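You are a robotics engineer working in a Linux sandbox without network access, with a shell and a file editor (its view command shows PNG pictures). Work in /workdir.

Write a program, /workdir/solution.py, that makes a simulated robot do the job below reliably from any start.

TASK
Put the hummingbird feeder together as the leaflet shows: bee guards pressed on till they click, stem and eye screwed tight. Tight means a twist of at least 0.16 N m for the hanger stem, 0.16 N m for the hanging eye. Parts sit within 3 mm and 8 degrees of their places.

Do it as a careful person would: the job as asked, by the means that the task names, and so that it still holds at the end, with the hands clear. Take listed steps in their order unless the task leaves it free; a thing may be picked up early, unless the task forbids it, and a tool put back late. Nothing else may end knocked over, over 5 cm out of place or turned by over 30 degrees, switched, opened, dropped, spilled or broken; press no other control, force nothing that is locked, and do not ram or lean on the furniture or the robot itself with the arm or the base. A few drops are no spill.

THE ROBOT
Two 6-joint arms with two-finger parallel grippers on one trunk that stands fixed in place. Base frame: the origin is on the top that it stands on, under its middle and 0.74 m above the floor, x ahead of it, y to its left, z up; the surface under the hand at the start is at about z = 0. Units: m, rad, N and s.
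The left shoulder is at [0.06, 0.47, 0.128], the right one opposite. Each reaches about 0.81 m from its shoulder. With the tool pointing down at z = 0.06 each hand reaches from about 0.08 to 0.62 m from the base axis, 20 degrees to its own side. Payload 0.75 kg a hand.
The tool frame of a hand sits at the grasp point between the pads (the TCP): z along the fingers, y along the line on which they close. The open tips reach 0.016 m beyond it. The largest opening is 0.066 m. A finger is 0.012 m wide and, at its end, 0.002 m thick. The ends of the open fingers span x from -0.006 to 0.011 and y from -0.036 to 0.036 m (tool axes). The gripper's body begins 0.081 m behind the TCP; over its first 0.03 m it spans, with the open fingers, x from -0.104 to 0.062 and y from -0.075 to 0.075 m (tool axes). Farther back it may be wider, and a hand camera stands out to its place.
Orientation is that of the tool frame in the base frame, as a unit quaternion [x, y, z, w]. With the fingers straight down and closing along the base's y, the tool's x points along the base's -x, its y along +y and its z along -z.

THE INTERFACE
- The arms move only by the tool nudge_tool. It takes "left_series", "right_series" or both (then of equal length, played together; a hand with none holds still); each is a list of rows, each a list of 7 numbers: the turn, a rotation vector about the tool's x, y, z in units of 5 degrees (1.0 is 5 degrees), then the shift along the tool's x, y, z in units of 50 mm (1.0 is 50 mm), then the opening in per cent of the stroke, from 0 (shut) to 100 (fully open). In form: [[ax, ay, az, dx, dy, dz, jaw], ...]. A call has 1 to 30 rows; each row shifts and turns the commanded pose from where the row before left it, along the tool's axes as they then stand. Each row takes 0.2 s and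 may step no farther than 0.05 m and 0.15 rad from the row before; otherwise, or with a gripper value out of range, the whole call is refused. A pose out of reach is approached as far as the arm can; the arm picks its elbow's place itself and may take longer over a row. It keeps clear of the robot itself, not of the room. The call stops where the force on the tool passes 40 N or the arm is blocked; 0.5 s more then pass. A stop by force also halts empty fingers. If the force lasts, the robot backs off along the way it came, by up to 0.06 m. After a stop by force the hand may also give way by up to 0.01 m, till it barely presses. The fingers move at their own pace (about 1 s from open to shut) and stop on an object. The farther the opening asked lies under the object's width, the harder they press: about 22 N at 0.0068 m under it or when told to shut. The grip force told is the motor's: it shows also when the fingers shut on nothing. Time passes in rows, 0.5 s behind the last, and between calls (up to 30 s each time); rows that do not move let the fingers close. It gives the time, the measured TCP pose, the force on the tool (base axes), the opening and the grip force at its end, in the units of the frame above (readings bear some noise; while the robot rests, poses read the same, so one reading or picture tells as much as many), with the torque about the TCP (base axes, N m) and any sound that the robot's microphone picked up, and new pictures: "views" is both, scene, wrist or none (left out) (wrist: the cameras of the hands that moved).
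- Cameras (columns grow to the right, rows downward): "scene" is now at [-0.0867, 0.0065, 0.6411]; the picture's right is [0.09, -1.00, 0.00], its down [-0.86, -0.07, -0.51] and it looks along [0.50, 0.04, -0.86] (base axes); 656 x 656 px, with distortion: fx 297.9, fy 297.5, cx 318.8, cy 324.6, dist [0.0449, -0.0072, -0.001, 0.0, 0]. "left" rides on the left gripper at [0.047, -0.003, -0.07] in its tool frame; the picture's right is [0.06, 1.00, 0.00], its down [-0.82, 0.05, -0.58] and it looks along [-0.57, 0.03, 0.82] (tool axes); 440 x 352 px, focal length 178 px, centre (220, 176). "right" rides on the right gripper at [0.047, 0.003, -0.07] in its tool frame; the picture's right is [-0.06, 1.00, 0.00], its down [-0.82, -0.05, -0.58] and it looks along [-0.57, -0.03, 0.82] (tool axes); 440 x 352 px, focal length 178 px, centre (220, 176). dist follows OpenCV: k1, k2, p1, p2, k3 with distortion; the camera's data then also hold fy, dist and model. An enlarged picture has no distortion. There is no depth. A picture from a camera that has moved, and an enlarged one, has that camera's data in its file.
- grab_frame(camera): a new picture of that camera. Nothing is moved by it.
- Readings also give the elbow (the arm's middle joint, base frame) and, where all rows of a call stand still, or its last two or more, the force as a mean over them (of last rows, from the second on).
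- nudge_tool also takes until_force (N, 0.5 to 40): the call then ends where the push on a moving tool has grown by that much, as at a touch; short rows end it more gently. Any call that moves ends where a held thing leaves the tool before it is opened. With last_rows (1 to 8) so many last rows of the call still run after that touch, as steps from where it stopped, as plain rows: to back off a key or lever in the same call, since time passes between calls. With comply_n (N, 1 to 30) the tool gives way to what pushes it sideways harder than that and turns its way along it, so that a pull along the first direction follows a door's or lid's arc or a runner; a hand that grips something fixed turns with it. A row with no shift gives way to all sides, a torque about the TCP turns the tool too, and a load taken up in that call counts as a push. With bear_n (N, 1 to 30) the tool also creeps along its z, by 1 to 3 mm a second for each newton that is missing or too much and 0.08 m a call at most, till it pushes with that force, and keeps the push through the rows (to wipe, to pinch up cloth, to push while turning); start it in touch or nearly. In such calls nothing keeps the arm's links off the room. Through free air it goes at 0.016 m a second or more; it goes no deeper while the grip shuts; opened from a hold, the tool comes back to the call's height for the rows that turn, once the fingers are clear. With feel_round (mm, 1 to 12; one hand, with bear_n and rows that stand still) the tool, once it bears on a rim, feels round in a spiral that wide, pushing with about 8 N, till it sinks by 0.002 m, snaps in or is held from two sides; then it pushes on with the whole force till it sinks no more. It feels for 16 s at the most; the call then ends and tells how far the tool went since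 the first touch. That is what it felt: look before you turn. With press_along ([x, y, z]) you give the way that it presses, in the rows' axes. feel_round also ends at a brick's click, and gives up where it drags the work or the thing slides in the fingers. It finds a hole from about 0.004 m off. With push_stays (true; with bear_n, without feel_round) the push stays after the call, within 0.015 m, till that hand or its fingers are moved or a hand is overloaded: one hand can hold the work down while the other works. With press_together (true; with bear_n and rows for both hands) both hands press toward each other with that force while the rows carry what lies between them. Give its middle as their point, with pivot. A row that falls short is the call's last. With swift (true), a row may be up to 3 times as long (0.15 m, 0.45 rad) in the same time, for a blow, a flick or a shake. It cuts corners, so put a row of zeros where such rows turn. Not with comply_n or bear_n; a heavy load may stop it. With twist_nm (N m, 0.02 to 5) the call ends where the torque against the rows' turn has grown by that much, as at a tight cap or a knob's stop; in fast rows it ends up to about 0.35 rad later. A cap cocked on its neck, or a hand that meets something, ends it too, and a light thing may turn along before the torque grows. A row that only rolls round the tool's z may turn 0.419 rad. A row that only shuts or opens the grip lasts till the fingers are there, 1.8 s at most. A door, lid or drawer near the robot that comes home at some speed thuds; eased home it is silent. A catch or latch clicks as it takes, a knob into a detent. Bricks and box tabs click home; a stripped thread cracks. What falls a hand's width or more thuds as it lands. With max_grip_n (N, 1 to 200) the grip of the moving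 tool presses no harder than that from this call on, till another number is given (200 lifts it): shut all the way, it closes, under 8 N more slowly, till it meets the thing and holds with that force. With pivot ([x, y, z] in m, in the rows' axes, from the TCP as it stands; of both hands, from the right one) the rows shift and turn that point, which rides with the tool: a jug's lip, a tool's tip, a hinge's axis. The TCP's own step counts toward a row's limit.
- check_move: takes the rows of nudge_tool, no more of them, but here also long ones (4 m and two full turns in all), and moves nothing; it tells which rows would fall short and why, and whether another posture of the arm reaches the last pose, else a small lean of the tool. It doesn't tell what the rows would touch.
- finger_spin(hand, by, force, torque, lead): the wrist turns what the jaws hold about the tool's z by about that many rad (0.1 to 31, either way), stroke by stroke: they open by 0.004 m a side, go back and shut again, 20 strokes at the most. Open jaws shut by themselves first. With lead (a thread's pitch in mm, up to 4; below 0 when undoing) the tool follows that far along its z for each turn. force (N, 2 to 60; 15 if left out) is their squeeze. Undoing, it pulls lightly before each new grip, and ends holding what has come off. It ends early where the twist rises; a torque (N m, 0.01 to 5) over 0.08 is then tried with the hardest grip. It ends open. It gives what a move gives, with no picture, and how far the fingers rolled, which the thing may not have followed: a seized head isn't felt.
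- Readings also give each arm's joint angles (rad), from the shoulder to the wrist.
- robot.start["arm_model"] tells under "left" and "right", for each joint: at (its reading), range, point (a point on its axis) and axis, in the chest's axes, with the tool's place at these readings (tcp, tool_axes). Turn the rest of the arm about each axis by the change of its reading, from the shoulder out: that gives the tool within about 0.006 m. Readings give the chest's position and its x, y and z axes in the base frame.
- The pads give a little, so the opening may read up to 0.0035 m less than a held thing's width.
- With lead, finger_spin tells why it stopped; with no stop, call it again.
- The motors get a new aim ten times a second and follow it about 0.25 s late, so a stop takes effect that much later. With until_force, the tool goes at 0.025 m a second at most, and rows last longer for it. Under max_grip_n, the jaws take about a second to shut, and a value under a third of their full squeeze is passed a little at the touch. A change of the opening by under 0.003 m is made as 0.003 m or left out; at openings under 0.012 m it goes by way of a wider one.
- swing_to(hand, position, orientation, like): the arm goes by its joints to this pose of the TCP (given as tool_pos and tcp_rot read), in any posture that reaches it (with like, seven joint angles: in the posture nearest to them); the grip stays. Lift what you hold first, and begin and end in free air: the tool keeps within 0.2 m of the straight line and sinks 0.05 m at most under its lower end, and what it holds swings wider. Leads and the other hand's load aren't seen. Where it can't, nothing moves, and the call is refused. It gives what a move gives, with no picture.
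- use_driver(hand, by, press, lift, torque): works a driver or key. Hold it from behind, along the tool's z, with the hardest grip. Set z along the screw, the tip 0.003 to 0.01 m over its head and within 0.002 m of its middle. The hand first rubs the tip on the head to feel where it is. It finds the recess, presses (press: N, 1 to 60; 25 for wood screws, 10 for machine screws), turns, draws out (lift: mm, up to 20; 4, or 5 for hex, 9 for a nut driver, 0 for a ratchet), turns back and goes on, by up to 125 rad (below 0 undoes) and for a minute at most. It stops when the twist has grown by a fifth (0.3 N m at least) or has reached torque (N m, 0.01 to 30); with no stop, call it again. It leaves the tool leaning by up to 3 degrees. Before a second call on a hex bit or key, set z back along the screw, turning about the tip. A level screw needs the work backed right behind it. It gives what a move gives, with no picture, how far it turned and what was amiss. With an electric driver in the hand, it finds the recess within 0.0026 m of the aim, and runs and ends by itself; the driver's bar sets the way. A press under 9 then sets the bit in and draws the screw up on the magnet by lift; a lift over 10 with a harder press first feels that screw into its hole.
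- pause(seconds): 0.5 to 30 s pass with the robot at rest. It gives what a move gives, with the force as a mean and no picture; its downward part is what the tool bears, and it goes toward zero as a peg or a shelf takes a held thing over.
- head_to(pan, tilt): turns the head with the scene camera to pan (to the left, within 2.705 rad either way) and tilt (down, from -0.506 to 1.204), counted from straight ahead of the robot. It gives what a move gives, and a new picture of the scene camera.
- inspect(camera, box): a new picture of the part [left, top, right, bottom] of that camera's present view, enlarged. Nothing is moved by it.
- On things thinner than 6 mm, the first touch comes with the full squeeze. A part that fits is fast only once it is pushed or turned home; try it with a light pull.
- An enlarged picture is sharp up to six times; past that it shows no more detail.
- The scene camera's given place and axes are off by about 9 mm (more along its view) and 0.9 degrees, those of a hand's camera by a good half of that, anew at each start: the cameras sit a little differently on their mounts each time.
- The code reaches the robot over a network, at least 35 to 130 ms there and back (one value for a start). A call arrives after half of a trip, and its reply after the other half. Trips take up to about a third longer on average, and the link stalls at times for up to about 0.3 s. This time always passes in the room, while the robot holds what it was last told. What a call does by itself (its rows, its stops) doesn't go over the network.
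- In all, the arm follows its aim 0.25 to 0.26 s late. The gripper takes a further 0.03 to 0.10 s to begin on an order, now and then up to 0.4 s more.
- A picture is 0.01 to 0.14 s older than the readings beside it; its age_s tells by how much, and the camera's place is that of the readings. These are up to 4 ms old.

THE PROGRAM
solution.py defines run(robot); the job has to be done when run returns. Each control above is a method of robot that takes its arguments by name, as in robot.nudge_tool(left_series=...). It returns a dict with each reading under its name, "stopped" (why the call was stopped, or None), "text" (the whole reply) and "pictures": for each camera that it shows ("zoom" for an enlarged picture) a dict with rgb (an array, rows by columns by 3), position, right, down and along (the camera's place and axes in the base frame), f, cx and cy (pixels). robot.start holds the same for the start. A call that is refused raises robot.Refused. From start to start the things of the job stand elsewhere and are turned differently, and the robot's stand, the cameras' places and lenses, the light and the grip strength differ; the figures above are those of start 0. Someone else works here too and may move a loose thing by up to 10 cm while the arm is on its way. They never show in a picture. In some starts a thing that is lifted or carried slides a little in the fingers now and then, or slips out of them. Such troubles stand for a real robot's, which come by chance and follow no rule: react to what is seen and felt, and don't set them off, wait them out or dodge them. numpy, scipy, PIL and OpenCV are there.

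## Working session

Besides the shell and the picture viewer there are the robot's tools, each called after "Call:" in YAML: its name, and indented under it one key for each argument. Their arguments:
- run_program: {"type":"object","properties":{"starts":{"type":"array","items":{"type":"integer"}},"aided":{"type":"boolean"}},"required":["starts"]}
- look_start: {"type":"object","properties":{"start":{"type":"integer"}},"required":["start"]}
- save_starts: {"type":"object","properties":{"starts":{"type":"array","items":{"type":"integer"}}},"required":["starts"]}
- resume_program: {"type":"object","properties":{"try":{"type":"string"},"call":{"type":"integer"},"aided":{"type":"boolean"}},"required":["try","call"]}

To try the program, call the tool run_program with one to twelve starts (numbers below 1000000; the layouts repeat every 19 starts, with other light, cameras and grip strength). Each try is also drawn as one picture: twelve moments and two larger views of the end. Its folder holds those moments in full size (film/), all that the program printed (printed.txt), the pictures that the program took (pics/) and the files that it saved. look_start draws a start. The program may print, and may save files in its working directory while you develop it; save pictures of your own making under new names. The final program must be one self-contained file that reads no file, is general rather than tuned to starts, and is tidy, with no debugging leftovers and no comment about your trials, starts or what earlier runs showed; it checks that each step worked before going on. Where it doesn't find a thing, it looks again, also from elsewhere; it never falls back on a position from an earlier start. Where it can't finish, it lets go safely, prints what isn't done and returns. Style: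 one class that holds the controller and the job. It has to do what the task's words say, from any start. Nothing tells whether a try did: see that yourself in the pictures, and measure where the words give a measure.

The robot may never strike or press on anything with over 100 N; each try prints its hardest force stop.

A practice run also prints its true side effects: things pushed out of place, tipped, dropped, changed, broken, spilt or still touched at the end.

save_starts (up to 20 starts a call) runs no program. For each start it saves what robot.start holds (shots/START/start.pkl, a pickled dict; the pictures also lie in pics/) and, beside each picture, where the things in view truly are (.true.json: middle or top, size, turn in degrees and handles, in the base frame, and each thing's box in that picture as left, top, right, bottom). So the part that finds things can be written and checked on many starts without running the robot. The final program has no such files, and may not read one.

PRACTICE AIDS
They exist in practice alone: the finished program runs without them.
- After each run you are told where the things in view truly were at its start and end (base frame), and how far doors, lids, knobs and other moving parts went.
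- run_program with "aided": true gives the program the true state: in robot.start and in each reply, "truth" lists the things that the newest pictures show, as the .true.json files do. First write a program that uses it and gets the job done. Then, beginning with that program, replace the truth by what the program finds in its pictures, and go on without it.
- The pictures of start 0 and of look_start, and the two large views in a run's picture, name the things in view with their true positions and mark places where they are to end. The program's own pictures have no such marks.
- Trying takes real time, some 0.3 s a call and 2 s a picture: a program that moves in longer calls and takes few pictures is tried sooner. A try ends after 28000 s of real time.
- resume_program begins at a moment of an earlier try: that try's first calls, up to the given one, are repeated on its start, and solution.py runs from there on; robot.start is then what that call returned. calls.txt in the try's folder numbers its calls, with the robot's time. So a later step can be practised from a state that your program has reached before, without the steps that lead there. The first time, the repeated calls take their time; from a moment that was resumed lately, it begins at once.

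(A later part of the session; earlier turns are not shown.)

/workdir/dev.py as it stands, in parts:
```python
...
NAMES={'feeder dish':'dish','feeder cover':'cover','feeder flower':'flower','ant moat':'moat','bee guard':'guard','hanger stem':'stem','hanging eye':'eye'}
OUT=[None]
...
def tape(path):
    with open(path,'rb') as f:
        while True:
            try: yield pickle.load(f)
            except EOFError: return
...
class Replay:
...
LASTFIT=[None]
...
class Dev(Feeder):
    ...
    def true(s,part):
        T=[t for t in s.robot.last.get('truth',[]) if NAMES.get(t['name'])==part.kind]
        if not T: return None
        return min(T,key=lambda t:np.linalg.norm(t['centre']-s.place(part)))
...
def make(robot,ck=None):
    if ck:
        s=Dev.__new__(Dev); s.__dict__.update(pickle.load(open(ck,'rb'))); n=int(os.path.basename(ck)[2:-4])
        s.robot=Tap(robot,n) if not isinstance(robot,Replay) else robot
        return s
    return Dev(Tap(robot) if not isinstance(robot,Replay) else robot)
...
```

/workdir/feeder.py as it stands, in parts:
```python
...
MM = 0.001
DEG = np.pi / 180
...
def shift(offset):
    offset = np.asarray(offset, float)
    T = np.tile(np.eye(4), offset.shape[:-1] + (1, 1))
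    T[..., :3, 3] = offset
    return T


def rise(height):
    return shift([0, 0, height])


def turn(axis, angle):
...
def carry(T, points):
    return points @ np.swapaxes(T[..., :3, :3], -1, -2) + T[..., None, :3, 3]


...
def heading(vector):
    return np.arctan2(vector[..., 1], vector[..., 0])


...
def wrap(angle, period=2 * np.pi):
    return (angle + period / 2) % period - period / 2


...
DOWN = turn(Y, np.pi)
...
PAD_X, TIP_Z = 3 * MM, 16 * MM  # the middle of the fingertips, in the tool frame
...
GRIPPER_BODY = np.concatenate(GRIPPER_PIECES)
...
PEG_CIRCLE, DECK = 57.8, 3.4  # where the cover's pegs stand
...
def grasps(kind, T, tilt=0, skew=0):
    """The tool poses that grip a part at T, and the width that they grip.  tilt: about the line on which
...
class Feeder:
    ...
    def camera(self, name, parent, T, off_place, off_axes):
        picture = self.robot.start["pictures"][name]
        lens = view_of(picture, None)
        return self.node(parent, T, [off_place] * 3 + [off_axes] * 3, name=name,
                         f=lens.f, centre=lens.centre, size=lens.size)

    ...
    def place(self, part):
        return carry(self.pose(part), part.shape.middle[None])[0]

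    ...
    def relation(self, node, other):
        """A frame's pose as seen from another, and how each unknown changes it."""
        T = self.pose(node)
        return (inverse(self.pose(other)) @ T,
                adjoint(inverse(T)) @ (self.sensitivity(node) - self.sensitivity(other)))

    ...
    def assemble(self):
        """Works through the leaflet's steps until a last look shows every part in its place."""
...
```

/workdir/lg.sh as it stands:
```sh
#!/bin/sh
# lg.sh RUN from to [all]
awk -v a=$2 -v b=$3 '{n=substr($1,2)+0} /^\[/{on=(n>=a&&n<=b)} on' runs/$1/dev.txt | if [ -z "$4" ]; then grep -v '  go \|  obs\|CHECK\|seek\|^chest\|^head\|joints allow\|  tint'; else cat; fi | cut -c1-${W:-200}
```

```bash
cd /workdir && grep 'guard7' runs/024_start0/dev.txt | cut -c1-200 | head -60
```

```text
[6 10s]   obs scene z4.0 guard7 True share 0.77/44 d [-0.39 -0.36  0.18] [ 0.   4.5 -0. ] err [-2.8  9.3  0. ] tilt 0
[35 50s]   obs left z1.0 guard7 True share 0.91/33 d [ 0.19 -0.04 -0.1 ] [ 0. -0. -0.] err [-3.7 11.6  0. ] tilt 0
[37 54s]   obs left z1.0 guard7 True share 0.91/22 d [-0.22 -0.07  0.23] [-0.  -0.1  0. ] err [-2.9 10.4  0. ] tilt 0
[39 58s]   obs left z1.0 guard7 True share 0.80/15 d [-0.05  0.02  0.14] [-0.  -0.1 -0. ] err [-3.6 10.2  0. ] tilt 0
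[42 66s]   obs left z1.0 guard7 True share 0.80/30 d [-0.07 -0.06  0.21] [ 0.  -0.1 -0. ] err [-2.6  9.6  0. ] tilt 0
[44 70s]   obs left z1.0 guard7 False share 0.44/36 d [0. 0. 0.] [ 0. -0. -0.] err [-2.2  9.4  0. ] tilt 0
[392 531s] relay guard7
[392 531s] pick left guard7 [477 139  18]/180
[394 536s]   obs left z1.0 guard7 True share 0.80/44 d [ 0.06 -0.01  1.44] [-0.  -0.9 -0. ] err [0.2 8.8 0. ] tilt 0
[397 540s]   grip guard7 w 14.8 N 22.1
[398 540s]   obs left z5.5 guard7 False share 0.41/167 d [ 0. -0.  0.] [ 0.  0. -0.] err [0.2 8.1 0.1] tilt 0
[398 540s]   obs left z5.5 guard7 False share 0.44/164 d [ 0. -0.  0.] [ 0.  0. -0.] err [0.2 8.1 0.1] tilt 0
[399 542s] put_down left guard7 [426 108   8]/90
[401 548s]   obs left z5.5 guard7 False share 0.40/164 d [0. 0. 0.] [ 0. -0. -0.] err [-1.1  8.1 -0.1] tilt 1
[401 548s]   obs left z5.5 guard7 False share 0.40/162 d [0. 0. 0.] [ 0. -0. -0.] err [-1.1  8.1 -0.1] tilt 1
[405 554s] relay guard7
[405 554s] pick left guard7 [427  98  18]/180
[407 557s]   obs left z1.0 guard7 True share 0.75/44 d [-0.83 -0.05  0.37] [-0.   0.3  0. ] err [-1.2  8.5  0. ] tilt 0
[410 562s]   grip guard7 w 14.5 N 22.3
[411 562s]   obs left z5.4 guard7 False share 0.34/163 d [ 0. -0.  0.] [ 0. -0. -0.] err [-0.3  9.   0.2] tilt 0
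[411 562s]   obs left z5.4 guard7 True share 0.55/151 d [0.71 0.28 3.41] [28.8 -4.3 -4.6] err [-0.8  6.6 -3.4] tilt 0
[412 563s] put_down left guard7 [426 108   8]/90
[414 566s]   obs left z5.7 guard7 True share 0.75/166 d [ 0.42  0.18 -0.09] [ 2.7 -4.1 -1.1] err [-0.5  5.9 -1.5] tilt 29
[418 572s] relay guard7
[418 572s] pick left guard7 [427  98  18]/180
[420 577s]   obs left z1.0 guard7 True share 0.81/43 d [ 0.65 -0.    3.17] [-0.   0.6  0. ] err [-0.6  8.5  0. ] tilt 0
[423 581s]   grip guard7 w 14.8 N 22.2
[424 581s]   obs left z5.5 guard7 False share 0.37/165 d [0. 0. 0.] [ 0. -0.  0.] err [0.2 8.8 0.1] tilt 0
[424 581s]   obs left z5.5 guard7 True share 0.69/166 d [1.39 0.85 2.72] [25.5 -9.5 -5.2] err [-0.2  7.1 -2.4] tilt 0
[425 583s] put_down left guard7 [426 108   8]/90
[427 586s]   obs left z5.6 guard7 True share 0.64/169 d [0.   0.15 0.06] [ 1.3 -0.1  1. ] err [-0.6  7.  -1.1] tilt 26
[431 592s] relay guard7
[431 592s] pick left guard7 [427  99  18]/180
[433 596s]   obs left z1.0 guard7 True share 0.74/42 d [ 0.42 -0.    4.65] [-0.  -0.4  0. ] err [-1.1  9.8  0. ] tilt 0
[435 597s]   obs left z1.0 guard7 True share 0.63/43 d [ 0.11 -0.02 -0.09] [-0. -0.  0.] err [-1.   9.9  0. ] tilt 0
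[438 602s]   grip guard7 w 15.1 N 22.3
[439 602s]   obs left z5.4 guard7 False share 0.48/166 d [-0.  0.  0.] [ 0.  0. -0.] err [-0.3  9.9  0.4] tilt 0
[439 602s]   obs left z5.4 guard7 True share 0.69/164 d [-0.48  0.52  2.61] [21.9  3.4  8.4] err [-0.4  7.9 -2.1] tilt 0
[440 604s] put_down left guard7 [426 108   8]/90
[442 606s]   obs left z5.5 guard7 True share 0.67/169 d [-0.56  0.45 -0.02] [3.1 4.1 1.2] err [-1.   7.1 -0.7] tilt 23
[446 612s] relay guard7
[446 612s] pick left guard7 [428  99  18]/180
[448 618s]   obs left z1.0 guard7 True share 0.70/43 d [-1.82 -0.    4.1 ] [-0.  -2.4 -0. ] err [0.4 9.2 0. ] tilt 0
[450 619s]   obs left z1.0 guard7 True share 0.77/44 d [-0.25 -0.02 -0.29] [ 0. -1. -0.] err [-0.   9.5  0. ] tilt 0
[453 623s]   grip guard7 w 15.1 N 22.3
[454 623s]   obs left z5.5 guard7 False share 0.36/175 d [0. 0. 0.] [-0. -0.  0.] err [0.1 9.6 0. ] tilt 0
[454 623s]   obs left z5.5 guard7 True share 0.70/171 d [ 1.56 -0.08  2.46] [22.  -8.7 -7.7] err [-0.1  7.8 -3. ] tilt 0
[455 625s] put_down left guard7 [426 108   8]/90
[457 627s]   obs left z5.6 guard7 True share 0.67/170 d [-0.11  0.42  0.03] [ 3.  -0.4 -1. ] err [ 0.1  7.2 -1.6] tilt 23
[461 633s] relay guard7
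[461 633s] pick left guard7 [427  99  18]/180
[463 640s]   obs left z1.0 guard7 True share 0.74/42 d [ 1.56 -0.01  2.89] [-0.  -0.7  0. ] err [-0.4 10.4  0. ] tilt 0
[467 645s]   grip guard7 w 15.1 N 22.5
[468 645s]   obs left z5.5 guard7 False share 0.45/168 d [0. 0. 0.] [-0. -0.  0.] err [-0.7 10.5  0.4] tilt 0
[468 645s]   obs left z5.5 guard7 True share 0.68/167 d [0.94 0.51 2.64] [23.1 -4.3 -8.4] err [-1.   8.6 -2.2] tilt 0
[469 647s] put_down left guard7 [426 108   8]/90
[471 649s]   obs left z5.6 guard7 True share 0.67/173 d [ 0.37  0.3  -0.  ] [ 2.5 -2.2 -1.4] err [-0.1  8.6 -0.6] tilt 25
[481 664s] relay guard7
[481 664s] pick left guard7 [427  99  18]/180
[483 672s]   obs left z1.0 guard7 True share 0.81/43 d [3.06 0.01 4.24] [-0.   0.3  0. ] err [-1.2 10.7  0. ] tilt 0
```

```bash
cd /workdir && ./lg.sh 024_start0 254 321 all | cut -c1-170 | head -120
```

```text
[254 366s]   seek [-0.21 -0.07] z 77.0 F [1.2, 1.8, 9.6]
[255 367s]   seek [ 0.28 -1.01] z 77.0 F [0.1, 1.1, 6.6]
[256 368s]   seek [0.7  0.42] z 77.0 F [0.3, 2.2, 6.6]
[257 369s]   seek [-0.66 -0.36] z 77.0 F [-2.0, 0.3, 8.1]
[258 370s]   seek [ 1.17 -0.64] z 77.0 F [1.3, 1.0, 8.0]
[259 371s]   seek [0.04 0.96] z 76.9 F [-0.1, 0.9, 10.5]
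[260 372s]   seek [-0.22 -1.17] z 77.0 F [-0.6, -1.3, 8.3]
[261 373s]   seek [1.72 1.11] z 76.9 F [0.1, 2.6, 5.3]
[262 374s]   seek [-1.52  0.96] z 76.8 F [-1.3, -1.0, 7.5]
[263 375s]   seek [ 0.33 -0.93] z 76.8 F [1.5, -1.0, 6.8]
[264 376s]   seek [0.27 1.86] z 76.8 F [-0.3, 3.1, 6.3]
[265 377s] enter guard10 False off [-0.16  0.8  10.11] entry 10.1 calls 14
[266 378s]   go r 3 [225 -42  94] e [-0.5 -1.7 -0.3] dq [ 0 -1  3 -2  4  1] F [0.0, -0.9, -0.8]
[267 378s]   obs right z1.4 cover1 True share 0.82/856 d [ 0.41 -0.69 -0.05] [-0. -0. -0.] err [-1.1 10.  -0.4] tilt 0
[268 378s]   obs right z5.8 guard10 True share 0.80/163 d [ 0.16 -0.06  0.41] [ 1.1 -0.7  0.4] err [-1.8 10.2 -0.4] tilt 2
[269 380s]   go r 3 [226 -41  79] e [ 0.4  0.2 -0.8] dq [-1  2 -1  1 -1 -7] F [0.6, 1.1, 0.4]
[270 381s]   go r 3 [226 -41  77] e [0.5 1.2 6.6] dq [  1 -13  -2  -2   0  -1] F [-0.5, -3.3, 8.7]
[270 381s]   seek [-0.44 -0.47] z 77.0 F [-0.5, -3.3, 8.7]
[271 382s]   seek [-0.77  0.93] z 76.8 F [0.7, 2.0, 4.3]
[272 384s]   seek [-0.48 -0.2 ] z 76.8 F [-1.0, -1.3, 8.1]
[273 384s]   seek [0.04 1.16] z 76.8 F [1.6, 1.5, 8.0]
[274 386s]   seek [-1.42  0.29] z 76.8 F [0.1, -0.7, 8.0]
[275 386s]   seek [0.51 0.02] z 76.7 F [1.7, 1.0, 8.3]
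[276 388s]   seek [-0.72  1.61] z 76.8 F [-0.9, 1.6, 8.5]
[277 389s]   seek [-0.98 -0.61] z 76.8 F [-0.7, -2.8, 7.0]
[278 390s]   seek [1.75 2.  ] z 76.8 F [0.7, 0.5, 5.5]
[279 391s]   seek [-1.37  1.05] z 76.8 F [-1.2, -1.4, 8.9]
[280 392s]   seek [ 0.38 -0.83] z 76.8 F [2.3, 0.5, 7.8]
[281 393s]   seek [0.32 1.96] z 76.8 F [-0.3, 2.9, 9.4]
[282 394s] enter guard10 False off [-0.34  0.64 10.35] entry 10.1 calls 14
[283 395s]   go r 3 [225 -43  92] e [-0.8 -1.5 -1.3] dq [ 2 -1  7 -4 -1 -2] F [-0.2, 1.0, -1.3]
[284 395s]   obs right z1.4 cover1 True share 0.83/850 d [ 0.06 -1.09 -0.09] [-0.1  0.   0. ] err [-0.4  9.8 -0.4] tilt 0
[285 395s]   obs right z5.8 guard10 True share 0.78/162 d [ 0.08 -0.06  0.32] [0.6 0.  0.5] err [-1.1  9.8  0.5] tilt 3
[286 397s]   go r 3 [226 -41  80] e [-0.1  0.5  0.9] dq [ 0  1 -5  1  5  4] F [-0.1, 0.9, 1.0]
[287 398s]   go r 3 [226 -41  77] e [1.3 0.6 6.9] dq [ -1 -15   0  -2   0  -1] F [-0.1, -2.5, 6.9]
[287 398s]   seek [-0.65  0.11] z 76.8 F [-0.1, -2.5, 6.9]
[288 399s]   seek [-0.78  0.63] z 76.7 F [0.6, 0.0, 5.3]
[289 400s]   seek [-0.59 -0.38] z 76.7 F [-0.4, -0.1, 7.5]
[290 401s]   seek [-0.07  0.98] z 76.8 F [1.6, 2.6, 7.4]
[291 402s]   seek [-1.42  0.1 ] z 76.8 F [-0.1, -0.5, 7.9]
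[292 403s]   seek [ 0.52 -0.07] z 76.8 F [1.7, -0.2, 6.6]
[293 404s]   seek [-0.72  1.43] z 76.7 F [-0.9, 0.5, 7.5]
[294 405s]   seek [-0.98 -0.79] z 76.8 F [0.2, -1.9, 7.3]
[295 406s]   seek [1.97 2.12] z 76.7 F [-0.1, 0.4, 4.4]
[296 407s]   seek [-1.45  0.78] z 76.7 F [-1.7, -1.1, 7.4]
[297 408s]   seek [ 0.4 -1. ] z 76.8 F [1.5, -0.8, 6.6]
[298 409s]   seek [0.55 2.21] z 76.6 F [0.3, 2.9, 7.8]
[299 410s] enter guard10 False off [ 0.38 -0.25 10.95] entry 10.1 calls 14
[300 412s]   go r 3 [225 -42  92] e [-0.4 -1.1 -0.5] dq [ 2  1  1 -4  5 -4] F [0.4, -0.7, -0.9]
[301 412s]   obs right z1.4 cover1 True share 0.80/843 d [-0.05 -0.96  0.01] [-0.1  0.   0. ] err [ 0.2  9.6 -0.4] tilt 0
[302 412s]   obs right z5.8 guard10 True share 0.80/162 d [ 0.02 -0.05  0.09] [-0.4 -0.1  0.5] err [-0.9 10.  -0.2] tilt 4
[303 413s]   go r 3 [225 -40  80] e [-0.1  1.2  0.7] dq [ 0 -2  0  3 -5 -2] F [-0.6, 0.6, 0.5]
[304 414s]   go r 1 [226 -41  80] e [ 1.1  0.  -0.2] dq [-1  1 -2 -4  0 -3] F [0.4, 1.4, 0.1]
[305 416s]   go r 1 [226 -41  80] e [ 0.8 -0.3 -0.1] dq [ 0  0  0 -5  0  0] F [0.1, -0.2, -0.9]
[306 416s]   go r 1 [226 -41  80] e [ 1.3 -0.6  0. ] dq [ 0  0  0 -7  0  0] F [-0.7, -1.8, -0.3]
[307 418s]   go r 1 [224 -41  80] e [-0.2 -0.7 -0. ] dq [ 0  0  1 -2  3  2] F [-1.2, -1.5, -1.2]
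[308 419s]   go r 3 [224 -41  77] e [0.6 1.2 7. ] dq [  0 -14  -3  -2   1  -2] F [-1.5, -3.4, 7.3]
[308 419s]   seek [ 0.84 -0.41] z 76.6 F [-1.5, -3.4, 7.3]
[309 420s]   seek [0.73 0.19] z 76.6 F [-1.5, 0.8, 6.6]
[310 421s]   seek [ 1.03 -0.97] z 76.5 F [-1.5, -0.5, 6.1]
[311 422s]   seek [1.57 0.47] z 76.5 F [-0.1, 1.8, 9.5]
[312 423s]   seek [ 0.33 -0.53] z 76.5 F [-1.6, -1.6, 8.9]
[313 424s]   seek [ 2.19 -0.63] z 76.4 F [0.0, 1.3, 6.8]
[314 425s]   seek [0.97 0.96] z 76.4 F [-2.5, 0.4, 5.6]
[315 426s]   seek [ 0.24 -1.69] z 76.4 F [-0.5, -0.2, 10.5]
[316 427s]   seek [1.7  1.99] z 76.2 F [0.3, 2.3, 4.6]
[317 428s]   seek [-1.41  1.45] z 76.1 F [-1.4, -1.2, 7.0]
[318 429s]   seek [ 0.36 -1.13] z 76.0 F [0.3, -1.5, 8.2]
[319 430s]   seek [0.31 1.67] z 76.0 F [-0.4, 3.4, 7.0]
[320 431s] enter guard10 False off [ 1.02  1.16 10.42] entry 10.1 calls 18
[321 433s]   go r 4 [225 -43  92] e [ 0.1 -1.3 -0.2] dq [-1  1  0 -1  6 -4] F [-0.4, -0.1, -1.7]
[321 433s] fit RAISED RuntimeError("the guard doesn't go on") 
[321 433s] FREE HANDS
[321 433s] withdraw right
```

```bash
cd /workdir && cat > t11.py <<'E'
from dev import *
run,a,b,kind=sys.argv[1],int(sys.argv[2]),int(sys.argv[3]),sys.argv[4]
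near=np.array(eval(sys.argv[5])) if len(sys.argv)>5 else None
for name,kw,r,n in tape(f'runs/{run}/tape.pkl'):
    if a<=n<=b and isinstance(r,dict):
        T=[t for t in r.get('truth',[]) if NAMES.get(t['name']) in kind.split(',')]
        if near is not None: T=[t for t in T if np.linalg.norm(np.array(t['centre'])[:2]*1000-near[:2])<25]
        sd=[h for h in('left','right') if h+'_series' in kw or kw.get('camera')==h or kw.get('hand')==h]
        h=sd[0] if sd else None
        print(n,'%.0f'%r.get('time',0),name[:6],h and h[0],np.array(r[h+'_tool_pos'])*1000 if h and h+'_tool_pos' in r else '',r.get(h+'_width','') if h else '',[(NAMES[t['name']],[int(round(c*1000)) for c in t['centre']],t['yaw'],t['tilt']) for t in T])
    if n>b: break
E
python3 t11.py 024_start0 245 272 guard,flower "[228,-57]" | cut -c1-170; grep -n 'guard10' runs/024_start0/dev.txt | sed -n 1,30p | cut -c1-170
```

```text
245 354 nudge_ r [ 409.4 -175.6   21.3] 0.0316 [('flower', [228, -54, 42], 104.0, 0)]
246 355 nudge_ r [ 409.8 -175.9   21.4] 0.0148 [('flower', [228, -54, 42], 104.0, 0)]
247 0 inspec r   [('flower', [228, -54, 42], 104.0, 0)]
248 357 nudge_ r [ 409.4 -176.8   60.1] 0.0148 [('flower', [228, -54, 42], 104.0, 0)]
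249 362 nudge_ r [226.7 -53.   99. ] 0.0148 [('flower', [228, -54, 42], 104.0, 0), ('guard', [225, -52, 85], 150.0, 1)]
250 0 inspec r   [('flower', [228, -54, 42], 104.0, 0), ('guard', [225, -52, 85], 150.0, 1)]
251 0 inspec r   [('flower', [228, -54, 42], 104.0, 0), ('guard', [225, -52, 85], 150.0, 1)]
252 363 nudge_ r [227.5 -52.   85.2] 0.0148 [('flower', [228, -54, 42], 104.0, 0), ('guard', [226, -51, 71], 150.0, 1)]
253 365 nudge_ r [227.  -51.8  79.9] 0.0148 [('flower', [228, -54, 41], 104.0, 0), ('guard', [225, -51, 66], 150.0, 1)]
254 366 nudge_ r [227.  -51.9  79.9] 0.0148 [('flower', [228, -54, 41], 104.0, 0), ('guard', [225, -52, 66], 150.0, 1)]
255 367 nudge_ r [226.9 -51.9  79.9] 0.0148 [('flower', [228, -54, 41], 105.0, 0), ('guard', [225, -52, 66], 151.0, 1)]
256 368 nudge_ r [226.9 -52.1  79.8] 0.0148 [('flower', [228, -54, 41], 105.0, 0), ('guard', [225, -52, 66], 151.0, 1)]
257 369 nudge_ r [226.9 -52.1  79.8] 0.0148 [('flower', [228, -54, 41], 105.0, 0), ('guard', [225, -52, 66], 151.0, 1)]
258 370 nudge_ r [226.8 -52.2  79.8] 0.0148 [('flower', [228, -54, 41], 105.0, 0), ('guard', [225, -52, 66], 151.0, 1)]
259 371 nudge_ r [226.8 -52.2  79.7] 0.0148 [('flower', [228, -54, 41], 105.0, 0), ('guard', [225, -52, 66], 151.0, 1)]
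260 372 nudge_ r [226.8 -52.2  79.8] 0.0148 [('flower', [228, -54, 41], 105.0, 0), ('guard', [225, -52, 66], 151.0, 1)]
261 373 nudge_ r [226.6 -53.   79.7] 0.0148 [('flower', [228, -55, 41], 105.0, 0), ('guard', [225, -53, 66], 152.0, 1)]
262 374 nudge_ r [227.4 -52.8  79.6] 0.0148 [('flower', [228, -56, 41], 105.0, 0), ('guard', [226, -53, 66], 152.0, 2)]
263 375 nudge_ r [227.4 -52.7  79.6] 0.0148 [('flower', [228, -56, 41], 105.0, 0), ('guard', [226, -53, 66], 152.0, 2)]
264 376 nudge_ r [227.3 -52.8  79.6] 0.0148 [('flower', [228, -56, 41], 105.0, 0), ('guard', [226, -53, 66], 153.0, 2)]
265 377 nudge_ r [227.2 -51.7  79.7] 0.0148 [('flower', [228, -56, 41], 105.0, 0), ('guard', [226, -51, 66], 153.0, 2)]
266 378 nudge_ r [226.5 -54.1  96.5] 0.0148 [('flower', [228, -56, 42], 105.0, 0), ('guard', [225, -54, 82], 150.0, 2)]
267 0 inspec r   [('flower', [228, -56, 42], 105.0, 0), ('guard', [225, -54, 82], 150.0, 2)]
268 0 inspec r   [('flower', [228, -56, 42], 105.0, 0), ('guard', [225, -54, 83], 150.0, 2)]
269 380 nudge_ r [227.5 -52.6  82.1] 0.0148 [('flower', [228, -56, 42], 105.0, 0), ('guard', [225, -52, 68], 150.0, 3)]
270 381 nudge_ r [227.6 -52.3  80. ] 0.0148 [('flower', [228, -56, 41], 105.0, 0), ('guard', [226, -52, 66], 150.0, 3)]
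271 382 nudge_ r [227.6 -53.4  79.8] 0.0148 [('flower', [228, -56, 41], 106.0, 0), ('guard', [225, -53, 66], 150.0, 3)]
272 384 nudge_ r [227.7 -53.2  79.8] 0.0148 [('flower', [228, -56, 41], 106.0, 0), ('guard', [225, -53, 66], 150.0, 3)]
10:[6 10s]   obs scene z4.0 guard10 True share 0.91/45 d [ 0.03 -0.13  0.32] [-0.1  0.   0. ] err [-2.3  8.3  0. ] tilt 0
28:[23 18s]   obs right z1.0 guard10 True share 0.95/21 d [-0.    0.04 -0.03] [-0. -0.  0.] err [-1.2  9.5  0. ] tilt 0
35:[25 23s]   obs right z1.0 guard10 True share 0.91/23 d [-0.05 -0.06 -0.1 ] [0. 0. 0.] err [-3. 12. -0.] tilt 0
42:[27 27s]   obs right z1.0 guard10 True share 0.80/25 d [ 0.04  0.   -0.01] [-0.  0.  0.] err [-3.6 12.9 -0. ] tilt 0
48:[30 35s]   obs right z1.0 guard10 True share 1.00/22 d [-0.02  0.12  0.01] [-0.  0. -0.] err [-3.4 12.4 -0. ] tilt 0
54:[32 39s]   obs right z1.0 guard10 True share 0.82/34 d [-0.1   0.33  0.07] [-0. -0.  0.] err [-4.6 12.1 -0. ] tilt 0
63:[35 50s]   obs left z1.0 guard10 True share 1.00/17 d [ 0.22  0.04 -1.07] [ 0.3 -0.2  0. ] err [-3.6 11.2 -0. ] tilt 0
337:[240 348s] pick right guard10 [ 406 -165   19]/180
339:[242 350s]   obs right z1.0 guard10 True share 0.97/38 d [-0.12 -0.09 -0.  ] [-0.  0. -0.] err [-3.2  9.2 -0. ] tilt 0
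343:[246 355s]   grip guard10 w 14.8 N 22.3
344:[247 355s]   obs right z5.8 guard10 True share 0.80/166 d [ 0.11 -0.44 -0.19] [ 0.8 -0.1  0.7] err [-3.1  9.1 -0.3] tilt 0
347:[248 357s] fit right guard10
350:[251 362s]   obs right z5.8 guard10 True share 0.82/164 d [-0.03  0.07 -0.08] [0.4 0.3 0.4] err [-1.5  9.1 -0.6] tilt 1
365:[265 377s] enter guard10 False off [-0.16  0.8  10.11] entry 10.1 calls 14
368:[268 378s]   obs right z5.8 guard10 True share 0.80/163 d [ 0.16 -0.06  0.41] [ 1.1 -0.7  0.4] err [-1.8 10.2 -0.4] tilt 2
383:[282 394s] enter guard10 False off [-0.34  0.64 10.35] entry 10.1 calls 14
386:[285 395s]   obs right z5.8 guard10 True share 0.78/162 d [ 0.08 -0.06  0.32] [0.6 0.  0.5] err [-1.1  9.8  0.5] tilt 3
401:[299 410s] enter guard10 False off [ 0.38 -0.25 10.95] entry 10.1 calls 14
404:[302 412s]   obs right z5.8 guard10 True share 0.80/162 d [ 0.02 -0.05  0.09] [-0.4 -0.1  0.5] err [-0.9 10.  -0.2] tilt 4
423:[320 431s] enter guard10 False off [ 1.02  1.16 10.42] entry 10.1 calls 18
429:[322 434s] put_down right guard10 [ 375 -150    0]/0
431:[324 437s]   obs right z5.8 guard10 True share 0.72/159 d [ 0.27 -0.26  0.55] [-0.3 -1.8  0.2] err [-3.6  8.6 -0.1] tilt 5
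486:[333 450s] pick right guard10 [ 376 -146   20]/180
488:[335 455s]   obs right z1.0 guard10 True share 0.95/39 d [-0.74  0.44  0.  ] [-0.  0.  0.] err [-3.3  9.   0. ] tilt 0
491:[338 460s]   grip guard10 w 14.8 N 21.9
492:[339 460s]   obs right z5.7 guard10 True share 0.82/169 d [ 0.85 -0.   -0.02] [-0.7  0.1 -1. ] err [-3.3  8.2 -0.4] tilt 0
495:[340 462s] fit right guard10
498:[343 465s]   obs right z5.7 guard10 True share 0.86/170 d [0.08 0.01 0.15] [-0.1 -0.1  0.9] err [-1.2  9.2 -0.3] tilt 0
502:[346 469s] enter guard10 True off [0.44 0.32 5.42] entry 10.1 calls 3
506:[351 474s]   tint right guard10 True 0.86
```

```bash
cd /workdir && for r in runs/024_*; do echo -n "${r#runs/024_} "; grep '] enter' $r/dev.txt | awk '{k=$4; gsub(/[0-9]/,"",k); printf "%s%s%s ", substr(k,1,2),($5=="True"?":":"!"),$NF}'; echo; done
cat > t12.py <<'E'
"""replay from a checkpoint and compare the estimated cover yaw with the truth"""
from dev import *
import dev
dev.OUT[0]=open('/dev/null','w')
run,n,end=sys.argv[1],int(sys.argv[2]),int(sys.argv[3])
r=Replay('runs/'+run,n); s=make(r,f'runs/{run}/ck{n}.pkl'); Dev.save=lambda *a:None
old=Dev.observe
def obs(s,view,part,*a,**k):
    res=old(s,view,part,*a,**k)
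    if part is s.cover:
        t=s.true(part); T,J=s.relation(part,None); sd=np.sqrt(np.diag(J@s.P@J.T))
        f=dev.LASTFIT[0]
        print(s.robot.n,view.camera.name,res,'yaw err %.1f'%(wrap(heading(T[:3,0])-t['yaw']*DEG,72*DEG)/DEG),'sd %.2f'%(sd[5]/DEG),'fit sd %.2f'%(1/np.sqrt(f.H[5,5])/DEG),'err',np.round((s.place(part)-t['centre'])*1000,1))
    if s.robot.n>end: raise End
    return res
Dev.observe=obs
Dev.DRAW=staticmethod(lambda n,r:n in eval(sys.argv[4])) if len(sys.argv)>4 else None
try: s.assemble()
except End as e: print(e)
E
ls runs/024_start0/ck*; python3 t12.py 024_start0 $(ls runs/024_start0/ck*.pkl | sed 's/.*ck//;s/.pkl//' | sort -n | sed -n 4p) 350 "(250,251)"
```

```text
start0 co:4 fl:2 fl:2 fl:2 fl:4 fl:4 fl:5 gu:3 gu:2 gu!14 gu!14 gu!14 gu!18 gu:3 gu:2 gu:8 
start1 co:4 fl:2 fl:5 fl:4 fl:3 fl:4 gu:3 gu:4 gu!18 gu!17 gu:2 gu:2 
start10 co:7 fl:4 fl:2 fl:4 fl:3 fl:2 
start12 co:3 fl:3 fl:2 fl:5 fl:2 fl:2 gu:3 gu:3 gu:3 gu:3 gu:6 st:4 mo:10 ey:3 
start18 co:4 fl:4 fl:2 fl:2 fl:2 fl:2 gu:3 gu:3 gu:3 gu:3 gu:4 st:3 mo:3 ey:8 
start3 co:3 fl:4 fl:2 fl:2 fl:3 fl:4 gu:6 gu:4 gu!14 gu!15 gu:3 gu:5 gu:4 st:9 mo:4 ey:2 
start4 co:4 fl:5 fl:4 fl:4 fl:6 fl:6 gu:3 gu:2 gu:3 gu:6 gu!16 gu:4 st:7 mo:3 ey:4 
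start5 co:5 fl:4 fl:2 fl:4 fl:4 fl:2 gu:2 gu:2 gu:2 gu:3 gu:3 st:12 mo!14 mo:14 ey:3 
runs/024_start0/ck110.pkl
runs/024_start0/ck142.pkl
runs/024_start0/ck184.pkl
runs/024_start0/ck2.pkl
runs/024_start0/ck21.pkl
runs/024_start0/ck215.pkl
runs/024_start0/ck240.pkl
runs/024_start0/ck32.pkl
runs/024_start0/ck351.pkl
runs/024_start0/ck368.pkl
runs/024_start0/ck392.pkl
runs/024_start0/ck44.pkl
runs/024_start0/ck77.pkl
runs/024_start0/ck94.pkl
59 left True yaw err -18.3 sd 0.40 fit sd 0.05 err [-1.6  8.5 -0.1]
63 left True yaw err -18.1 sd 0.39 fit sd 0.04 err [-1.7  9.4  0.1]
66 left True yaw err -17.9 sd 0.38 fit sd 0.03 err [-2.6 10.1 -1.8]
67 scene True yaw err -18.1 sd 0.34 fit sd 0.02 err [-2.6  9.7 -1.2]
69 scene True yaw err -18.1 sd 0.33 fit sd 0.02 err [-2.   8.8 -1.3]
77 left True yaw err -18.1 sd 0.38 fit sd 0.05 err [-2.4  9.8 -1.4]
87 right True yaw err -18.1 sd 0.37 fit sd 0.05 err [-2.4  9.9 -0.9]
103 right True yaw err -18.3 sd 0.37 fit sd 0.04 err [-2.4 10.3 -0.7]
135 right True yaw err -18.1 sd 0.35 fit sd 0.05 err [-1.4  9.2 -0.4]
166 left True yaw err -17.9 sd 0.33 fit sd 0.05 err [-1.8  9.1 -0.6]
175 left True yaw err -17.2 sd 0.30 fit sd 0.08 err [-1.6  8.2 -0.7]
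205 right True yaw err -18.6 sd 0.32 fit sd 0.04 err [-1.2  9.8 -0.7]
224 right True yaw err -17.9 sd 0.32 fit sd 0.05 err [-1.1  9.8 -0.6]
232 right True yaw err -17.3 sd 0.29 fit sd 0.05 err [-2.   8.9 -0.6]
250 right True yaw err -21.4 sd 0.38 fit sd 0.23 err [-1.9  9.4 -0.4]
267 right True yaw err -22.4 sd 0.33 fit sd 0.23 err [-1.1 10.  -0.4]
284 right True yaw err -23.3 sd 0.31 fit sd 0.28 err [-0.4  9.8 -0.4]
301 right True yaw err -23.3 sd 0.30 fit sd 0.42 err [ 0.2  9.6 -0.4]
Setback: the guard doesn't go on
332 scene True yaw err -18.3 sd 0.31 fit sd 0.05 err [-1.6  8.6 -0.5]
342 right True yaw err -18.3 sd 0.31 fit sd 0.04 err [-1.4  8.8 -0.4]
```

```bash
cd /workdir && grep 'steady ->' runs/024_*/dev.txt | sed 's/  */ /g' | awk '{n=NF; print}' | sed -E 's/\[(-?[0-9.]+) .* (-?[0-9.]+) ?\] w.*/\1 .. \2/' | cut -c1-120; cat > t9.py <<'E'
from dev import *
for kind,h in (('stem',52),):
  g,_=grasps(kind,rise((h+2)*MM)); g=g[0]
  for tilt,out in ((52,6),(52,9),(55,6),(48,6)):
    for skew in (0,10):
        T=shift([PEG_CIRCLE*MM,0,(29+DECK)*MM])@turn(Z,skew*DEG)@shift([out*MM,0,0])@turn(Y,tilt*DEG)@DOWN@shift([2*MM,0,-TIP_Z])
        d=[cdist(carry(g@turn(Z,a*DEG),GRIPPER_BODY),carry(T,GRIPPER_BODY)).min()*1000 for a in range(0,360,10)]
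        print(kind,tilt,out,skew,'low %.0f'%(carry(T,GRIPPER_BODY)[:,2].min()*1000),' '.join('%2.0f'%x for x in d))
E
python3 t9.py; ls runs | head -30; grep -il 'push\|bear_n' runs/0*/printed.txt
```

```text
runs/024_start12/dev.txt:377 .. -0.95
runs/024_start12/dev.txt:[449 691s] steady -> [-1.55 -1.45 -1.35 -1.25 -1.15 -1.05 -0.95 -0.85 -0.75 -0.65 w [38.3, 65.5
runs/024_start12/dev.txt:[573 893s] steady -> [-2.75 -2.65 -2.55 -2.45 -2.35 -2.25 -2.15 -2.05 -1.95 -1.85 w [65.8, 48.4
runs/024_start18/dev.txt:344 .. -0.95
runs/024_start18/dev.txt:417 .. -2.35
runs/024_start18/dev.txt:489 .. -1.25
runs/024_start18/dev.txt:[564 786s] steady -> [0.45 0.55 0.65 0.75 0.85 0.95 1.05 1.15 1.25 1.35 1.45 1.55 w [65.5, 38.6
runs/024_start18/dev.txt:[694 986s] steady -> [-2.75 -2.65 -2.55 -2.45 -2.35 -2.25 -2.15 -2.05 -1.95 -1.85 w [65.5, 48.7
runs/024_start3/dev.txt:467 .. -1.45
runs/024_start3/dev.txt:[542 784s] steady -> [-1.65 -1.55 -1.45 -1.35 -1.25 -1.15 -1.05 -0.95 -0.85 -0.75 w [39.3, 66.0]
runs/024_start3/dev.txt:[743 1111s] steady -> [-2.75 -2.65 -2.55 -2.45 -2.35 -2.25 -2.15 -2.05 -1.95 -1.85 w [48.6, 65.8
runs/024_start4/dev.txt:387 .. -0.05
runs/024_start4/dev.txt:[488 699s] steady -> [-1.75 -1.65 -1.55 -1.45 -1.35 -1.25 -1.15 -1.05 -0.95 -0.85 w [65.9, 65.9]
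runs/024_start4/dev.txt:[599 871s] steady -> [-2.75 -2.65 -2.55 -2.45 -2.35 -2.25 -2.15 -2.05 -1.95 -1.85 w [65.2, 48.5]
runs/024_start5/dev.txt:431 .. 0.85
runs/024_start5/dev.txt:[501 754s] steady -> [-2.15 -2.05 -1.95 -1.85 -1.75 -1.65 -1.55 -1.45 -1.35 -1.25 w [38.5, 66.0]
runs/024_start5/dev.txt:[687 1048s] steady -> [-2.75 -2.65 -2.55 -2.45 -2.35 -2.25 -2.15 -2.05 -1.95 -1.85 w [48.8, 66.0
stem 52 6 0 low 10  7  5  7 10 24 26 24 23 24 26 23 22 22 24 25 22 20 20 23 20 20 22 25 24 22 22 23 26 24 23 24 26 24 10  7  5
stem 52 6 10 low 10  9  7  8 19 30 23 22 23 25 24 22 22 24 27 20 20 20 22 19 19 20 24 26 21 21 22 25 23 22 23 25 30 18  5  6  9
stem 52 9 0 low 10  9  7  9 13 26 28 26 25 26 28 25 23 24 26 28 25 23 23 26 23 23 25 28 26 24 23 25 28 26 25 26 28 26 13  9  7
stem 52 9 10 low 10 10  9 11 19 31 24 24 24 27 25 23 24 26 29 23 22 23 25 22 22 23 27 28 23 23 24 27 25 24 24 27 31 19  7  8 11
stem 55 6 0 low 3 13 11 12 16 29 30 28 28 28 30 27 26 26 29 30 27 25 25 28 25 25 27 30 29 26 26 27 30 28 28 28 30 29 16 12 11
stem 55 6 10 low 3 13 12 14 21 34 27 26 27 29 28 26 27 28 31 26 25 25 27 24 24 25 29 31 26 25 27 29 28 27 27 29 34 22 11 11 14
stem 48 6 0 low 20  3  2  4  6 18 20 18 17 18 20 17 15 16 18 18 15 13 13 16 13 13 15 18 18 16 15 17 20 18 17 18 20 18  6  4  2
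stem 48 6 10 low 20  8  7  4 13 23 16 16 17 19 16 15 16 18 21 14 13 14 15 12 12 14 17 19 15 14 16 19 17 16 17 19 24 13  6  6  8
002_start12
003_start12
004_start12
005_start12
006_start12
013_start12
013_start8
014_start12
015_start12
016_start12
017_start12
018_start12
019_start12
020_start12
021_start12
022_start12
022_start8
023_start12
024_start0
024_start1
024_start10
024_start12
024_start18
024_start3
024_start4
024_start5
runs/015_start12/printed.txt
```

```bash
cd /workdir && ./lg.sh 024_start10 44 240 | grep -v 'withdraw\|advance\|FREE' | cut -c1-190; grep -h '  grip' runs/024_*/dev.txt | awk '{k=$4; gsub(/[0-9]/,"",k); a[k]=a[k]" "$6"/"$8} END{for(k in a) print k, a[k]}' | cut -c1-700
```

```text
[45 94s] relay stem12
[45 94s] pick right stem12 [412 -26  19]/144
[51 106s]   grip stem12 w 10.8 N 33.2
[53 108s] put_down right stem12 [350 175   0]/0
[60 124s] relay eye14
[60 124s] pick right eye14 [194 -75  18]/180
[65 133s]   grip eye14 w 32.8 N 33.1
[67 134s]   EXTRA {'stopped in row 5 (right hand)': 'the held thing left the tool; the commanded pose is now the measured one'}
[69 136s] pick RAISED RuntimeError('the eye has slipped out of the fingers') 
[71 139s] survey
[75 144s] set_dish
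[75 144s] relay eye14
[75 144s] pick right eye14 [197 -63  18]/180
[80 154s]   grip eye14 w 5.2 N 33.0
[80 154s] pick RAISED RuntimeError('the fingers have missed the eye') 
[82 156s] survey
[87 162s] set_dish
[87 162s] relay eye14
[87 162s] pick right eye14 [221 -67  18]/180
[91 171s]   EXTRA {'stopped in row 1 (right hand)': 'the held thing left the tool; the commanded pose is now the measured one'}
[93 173s]   grip eye14 w 4.4 N 33.0
[93 173s] pick RAISED RuntimeError('stopped in row 1 (right hand): the held thing left the tool; the commanded pose is now the measured one') 
[95 176s] survey
[98 181s] set_dish
[98 181s] relay eye14
[98 181s] pick right eye14 [240 -68  18]/168
[103 190s]   grip eye14 w 32.8 N 32.9
[105 192s] put_down right eye14 [ 371 -324   14]/104
[111 201s] relay dish0 (array([[0.26, 0.  , 0.  ]]), array([0.]))
[111 201s] pick left dish0 [239  90  24]/180
[116 212s]   grip dish0 w 18.8 N 33.0
[118 214s] put_down left dish0 [260   0   0]/0
[124 222s] fetch cover
[124 222s] pick left cover1 [371 331  23]/180
[128 231s]   grip cover1 w 36.8 N 32.2
[130 233s] fetch -> left w [36.8, 56.8]
[130 233s] fit left cover1
[142 250s] enter cover1 True off [-0.64 -0.17 29.39] entry 34.2 calls 7
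[146 255s] track 0.0 ('cover', [0.258, -0.007, 0.044], -89.0, 0) ('stem', [0.351, 0.166, 0.044], -112.0, 0)
[146 255s] fetch flower
[146 255s] pick left flower2 [159 212  18]/180
[150 262s]   grip flower2 w 32.4 N 33.0
[152 263s]   EXTRA {'stopped in row 5 (left hand)': 'the held thing left the tool; the commanded pose is now the measured one'}
[154 265s] pick RAISED RuntimeError('the flower has slipped out of the fingers') 
[156 268s] survey
[158 273s] take_stock
[159 273s] track 0.1 ('cover', [0.258, -0.007, 0.044], -89.0, 0) ('stem', [0.351, 0.166, 0.044], -112.0, 0)
[164 273s] fetch flower
[164 273s] pick right flower5 [ 302 -343   19]/180
[169 282s]   grip flower5 w 32.4 N 33.4
[171 284s] fetch -> right w [12.0, 32.4]
[171 284s] fit right flower5
[178 292s] enter flower5 True off [-0.98  0.09 19.52] entry 24.6 calls 4
[182 297s] fetch flower
[182 297s] pick right flower4 [ 324 -129   19]/180
[187 304s]   grip flower4 w 32.4 N 32.6
[189 306s] fetch -> right w [12.0, 32.4]
[189 306s] fit right flower4
[194 314s] enter flower4 True off [-0.6   0.99 18.98] entry 24.6 calls 2
[198 318s] fetch flower
[198 318s] pick right flower6 [ 226 -344   18]/180
[203 327s]   grip flower6 w 32.4 N 33.3
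[205 329s] fetch -> right w [12.0, 32.4]
[205 329s] fit right flower6
[212 340s] enter flower6 True off [ 0.3  -1.79 18.51] entry 24.6 calls 4
[216 345s] fetch flower
[216 345s] pick left flower2 [172 168  18]/180
[219 353s] pick RAISED RuntimeError("the flower isn't where it was seen") 
[221 356s] survey
[223 361s] take_stock
[224 361s] track 1.4 ('cover', [0.258, -0.006, 0.044], -90.0, 0) ('stem', [0.351, 0.166, 0.044], -112.0, 0)
[233 361s] fetch flower
[233 361s] pick left flower2 [172 168  18]/180
[235 368s] pick RAISED RuntimeError("the flower isn't where it was seen") 
[237 371s] survey
[239 376s] take_stock
[240 376s] track 0.0 ('cover', [0.258, -0.006, 0.044], -90.0, 0) ('stem', [0.351, 0.166, 0.044], -112.0, 0)
moat  50.3/33.4 50.8/32.9 50.6/30.9 49.4/28.6 49.4/28.9 51.0/29.2 49.2/33.2 49.0/32.7 51.0/24.1 51.0/24.2
guard  14.5/21.9 14.8/22.3 14.8/21.9 15.1/22.2 14.8/22.1 14.8/22.1 14.5/22.3 14.8/22.2 15.1/22.3 15.1/22.3 15.1/22.5 14.8/21.7 14.4/32.5 14.4/32.7 14.4/32.6 14.4/32.8 14.8/33.2 14.4/33.1 14.8/33.1 14.4/33.0 14.8/33.1 14.8/33.0 14.4/32.9 14.8/32.8 14.4/33.9 14.8/33.1 14.8/33.0 14.8/33.2 14.4/33.0 14.4/33.0 14.4/33.3 14.4/33.2 14.8/33.0 14.4/33.4 14.8/32.7 14.8/32.6 14.8/33.1 14.4/32.5 14.8/32.9 14.4/33.4 18.7/33.2 14.4/32.8 14.4/33.0 14.0/33.2 14.4/32.9 14.4/32.9 14.4/33.4 14.8/33.8 14.4/32.3 14.8/33.4 14.8/32.7 14.4/32.5 14.4/33.0 14.8/32.8 14.8/32.8 14.8/33.4 14.8/33.8 14.8/33.8 14.4/33.7 14.4/33.0 14.0/33.3 14.8/33.0 14.5/32.7 14.2/32.9 14.8/33.4 14.5/32.6 14.8/33.1 14.7/31.0 14.5/30.9 14.
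flower  32.5/22.8 32.5/22.2 32.5/21.6 32.5/21.8 32.5/21.9 32.5/22.0 32.5/21.9 32.5/21.6 32.4/33.3 32.4/33.2 32.4/32.6 32.4/32.9 32.4/33.1 32.4/32.9 32.4/33.0 32.4/33.4 32.4/32.6 32.4/33.3 32.4/33.1 32.4/33.1 32.4/33.5 32.2/33.4 32.2/33.2 32.5/33.5 32.2/33.7 32.5/33.0 32.2/33.4 32.2/32.5 32.3/30.9 32.5/31.5 32.3/30.9 32.5/31.1 32.3/31.1 32.3/31.1 32.5/29.3 32.5/28.8 32.5/29.1 32.2/28.8 32.2/28.9 32.5/28.7 32.5/29.3 32.3/33.2 32.3/32.7 32.5/33.1 32.5/32.7 32.5/32.6 32.5/33.3 32.5/24.4 32.5/24.7 32.5/24.3 32.5/23.6 32.5/24.0 32.5/24.3 32.5/23.1
dish  19.1/22.2 18.7/32.9 18.8/33.0 18.8/33.2 18.7/30.8 19.0/28.3 18.6/32.9 18.7/23.8
cover  36.5/21.4 36.7/33.2 36.8/32.2 35.1/32.7 36.3/30.8 36.9/29.1 35.9/33.6 34.5/24.1
stem  10.8/33.2 10.7/32.7 11.0/33.2 24.9/32.9 23.5/33.0 25.2/33.0 24.9/33.1 24.9/32.4 24.9/33.2 23.5/32.7 24.4/33.1 23.5/33.1 24.9/32.9 24.9/33.0 25.2/32.9 23.8/32.4 23.5/32.5 24.4/32.9 25.2/33.3 10.7/31.3 25.2/31.3 24.8/31.2 25.0/30.5 25.0/30.7 25.2/31.1 25.2/31.2 25.2/30.9 24.1/30.6 23.7/30.8 24.4/30.8 23.9/31.0 23.5/30.8 23.5/31.2 25.0/31.1 25.0/30.8 25.0/30.8 25.0/30.8 25.2/30.6 25.2/30.9 25.2/31.0 25.2/30.9 23.5/30.9 24.1/30.9 23.3/30.3 24.8/30.7 25.0/30.4 25.0/30.8 25.2/30.6 25.2/30.7 25.2/30.9 25.2/30.6 24.6/30.8 23.7/31.1 10.9/28.7 10.7/28.9 23.4/28.8 25.2/28.8 23.4/28.7 25.2/28.9 25.0/28.9 24.7/29.1 23.4/29.4 25.0/29.0 23.4/29.1 25.2/28.6 25.2/28.9 25.2/29.3 25.2/29.4 25.2/29.0 23.7
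eye  32.8/33.0 32.8/33.1 5.2/33.0 4.4/33.0 32.8/32.9 32.8/33.2 20.9/32.7 20.9/32.7 20.9/32.8 20.9/32.6 19.7/32.7 19.4/33.4 19.4/32.5 33.0/31.3 33.0/30.8 21.0/30.7 21.0/31.3 21.0/31.2 21.0/30.9 21.0/30.9 21.0/31.4 20.6/31.3 33.0/29.0 20.8/28.8 20.8/29.3 20.8/29.0 20.8/28.7 20.8/29.0 20.8/29.4 20.8/28.8 19.8/28.6 32.9/32.9 20.9/32.7 20.9/32.7 20.9/33.0 20.9/33.0 20.9/33.3 19.8/32.5 19.6/33.3 33.0/23.8 33.0/24.3 33.0/23.8 21.0/24.0 21.0/23.7 21.0/24.6 21.0/23.8 21.0/24.3 21.0/24.4 19.8/23.6
```

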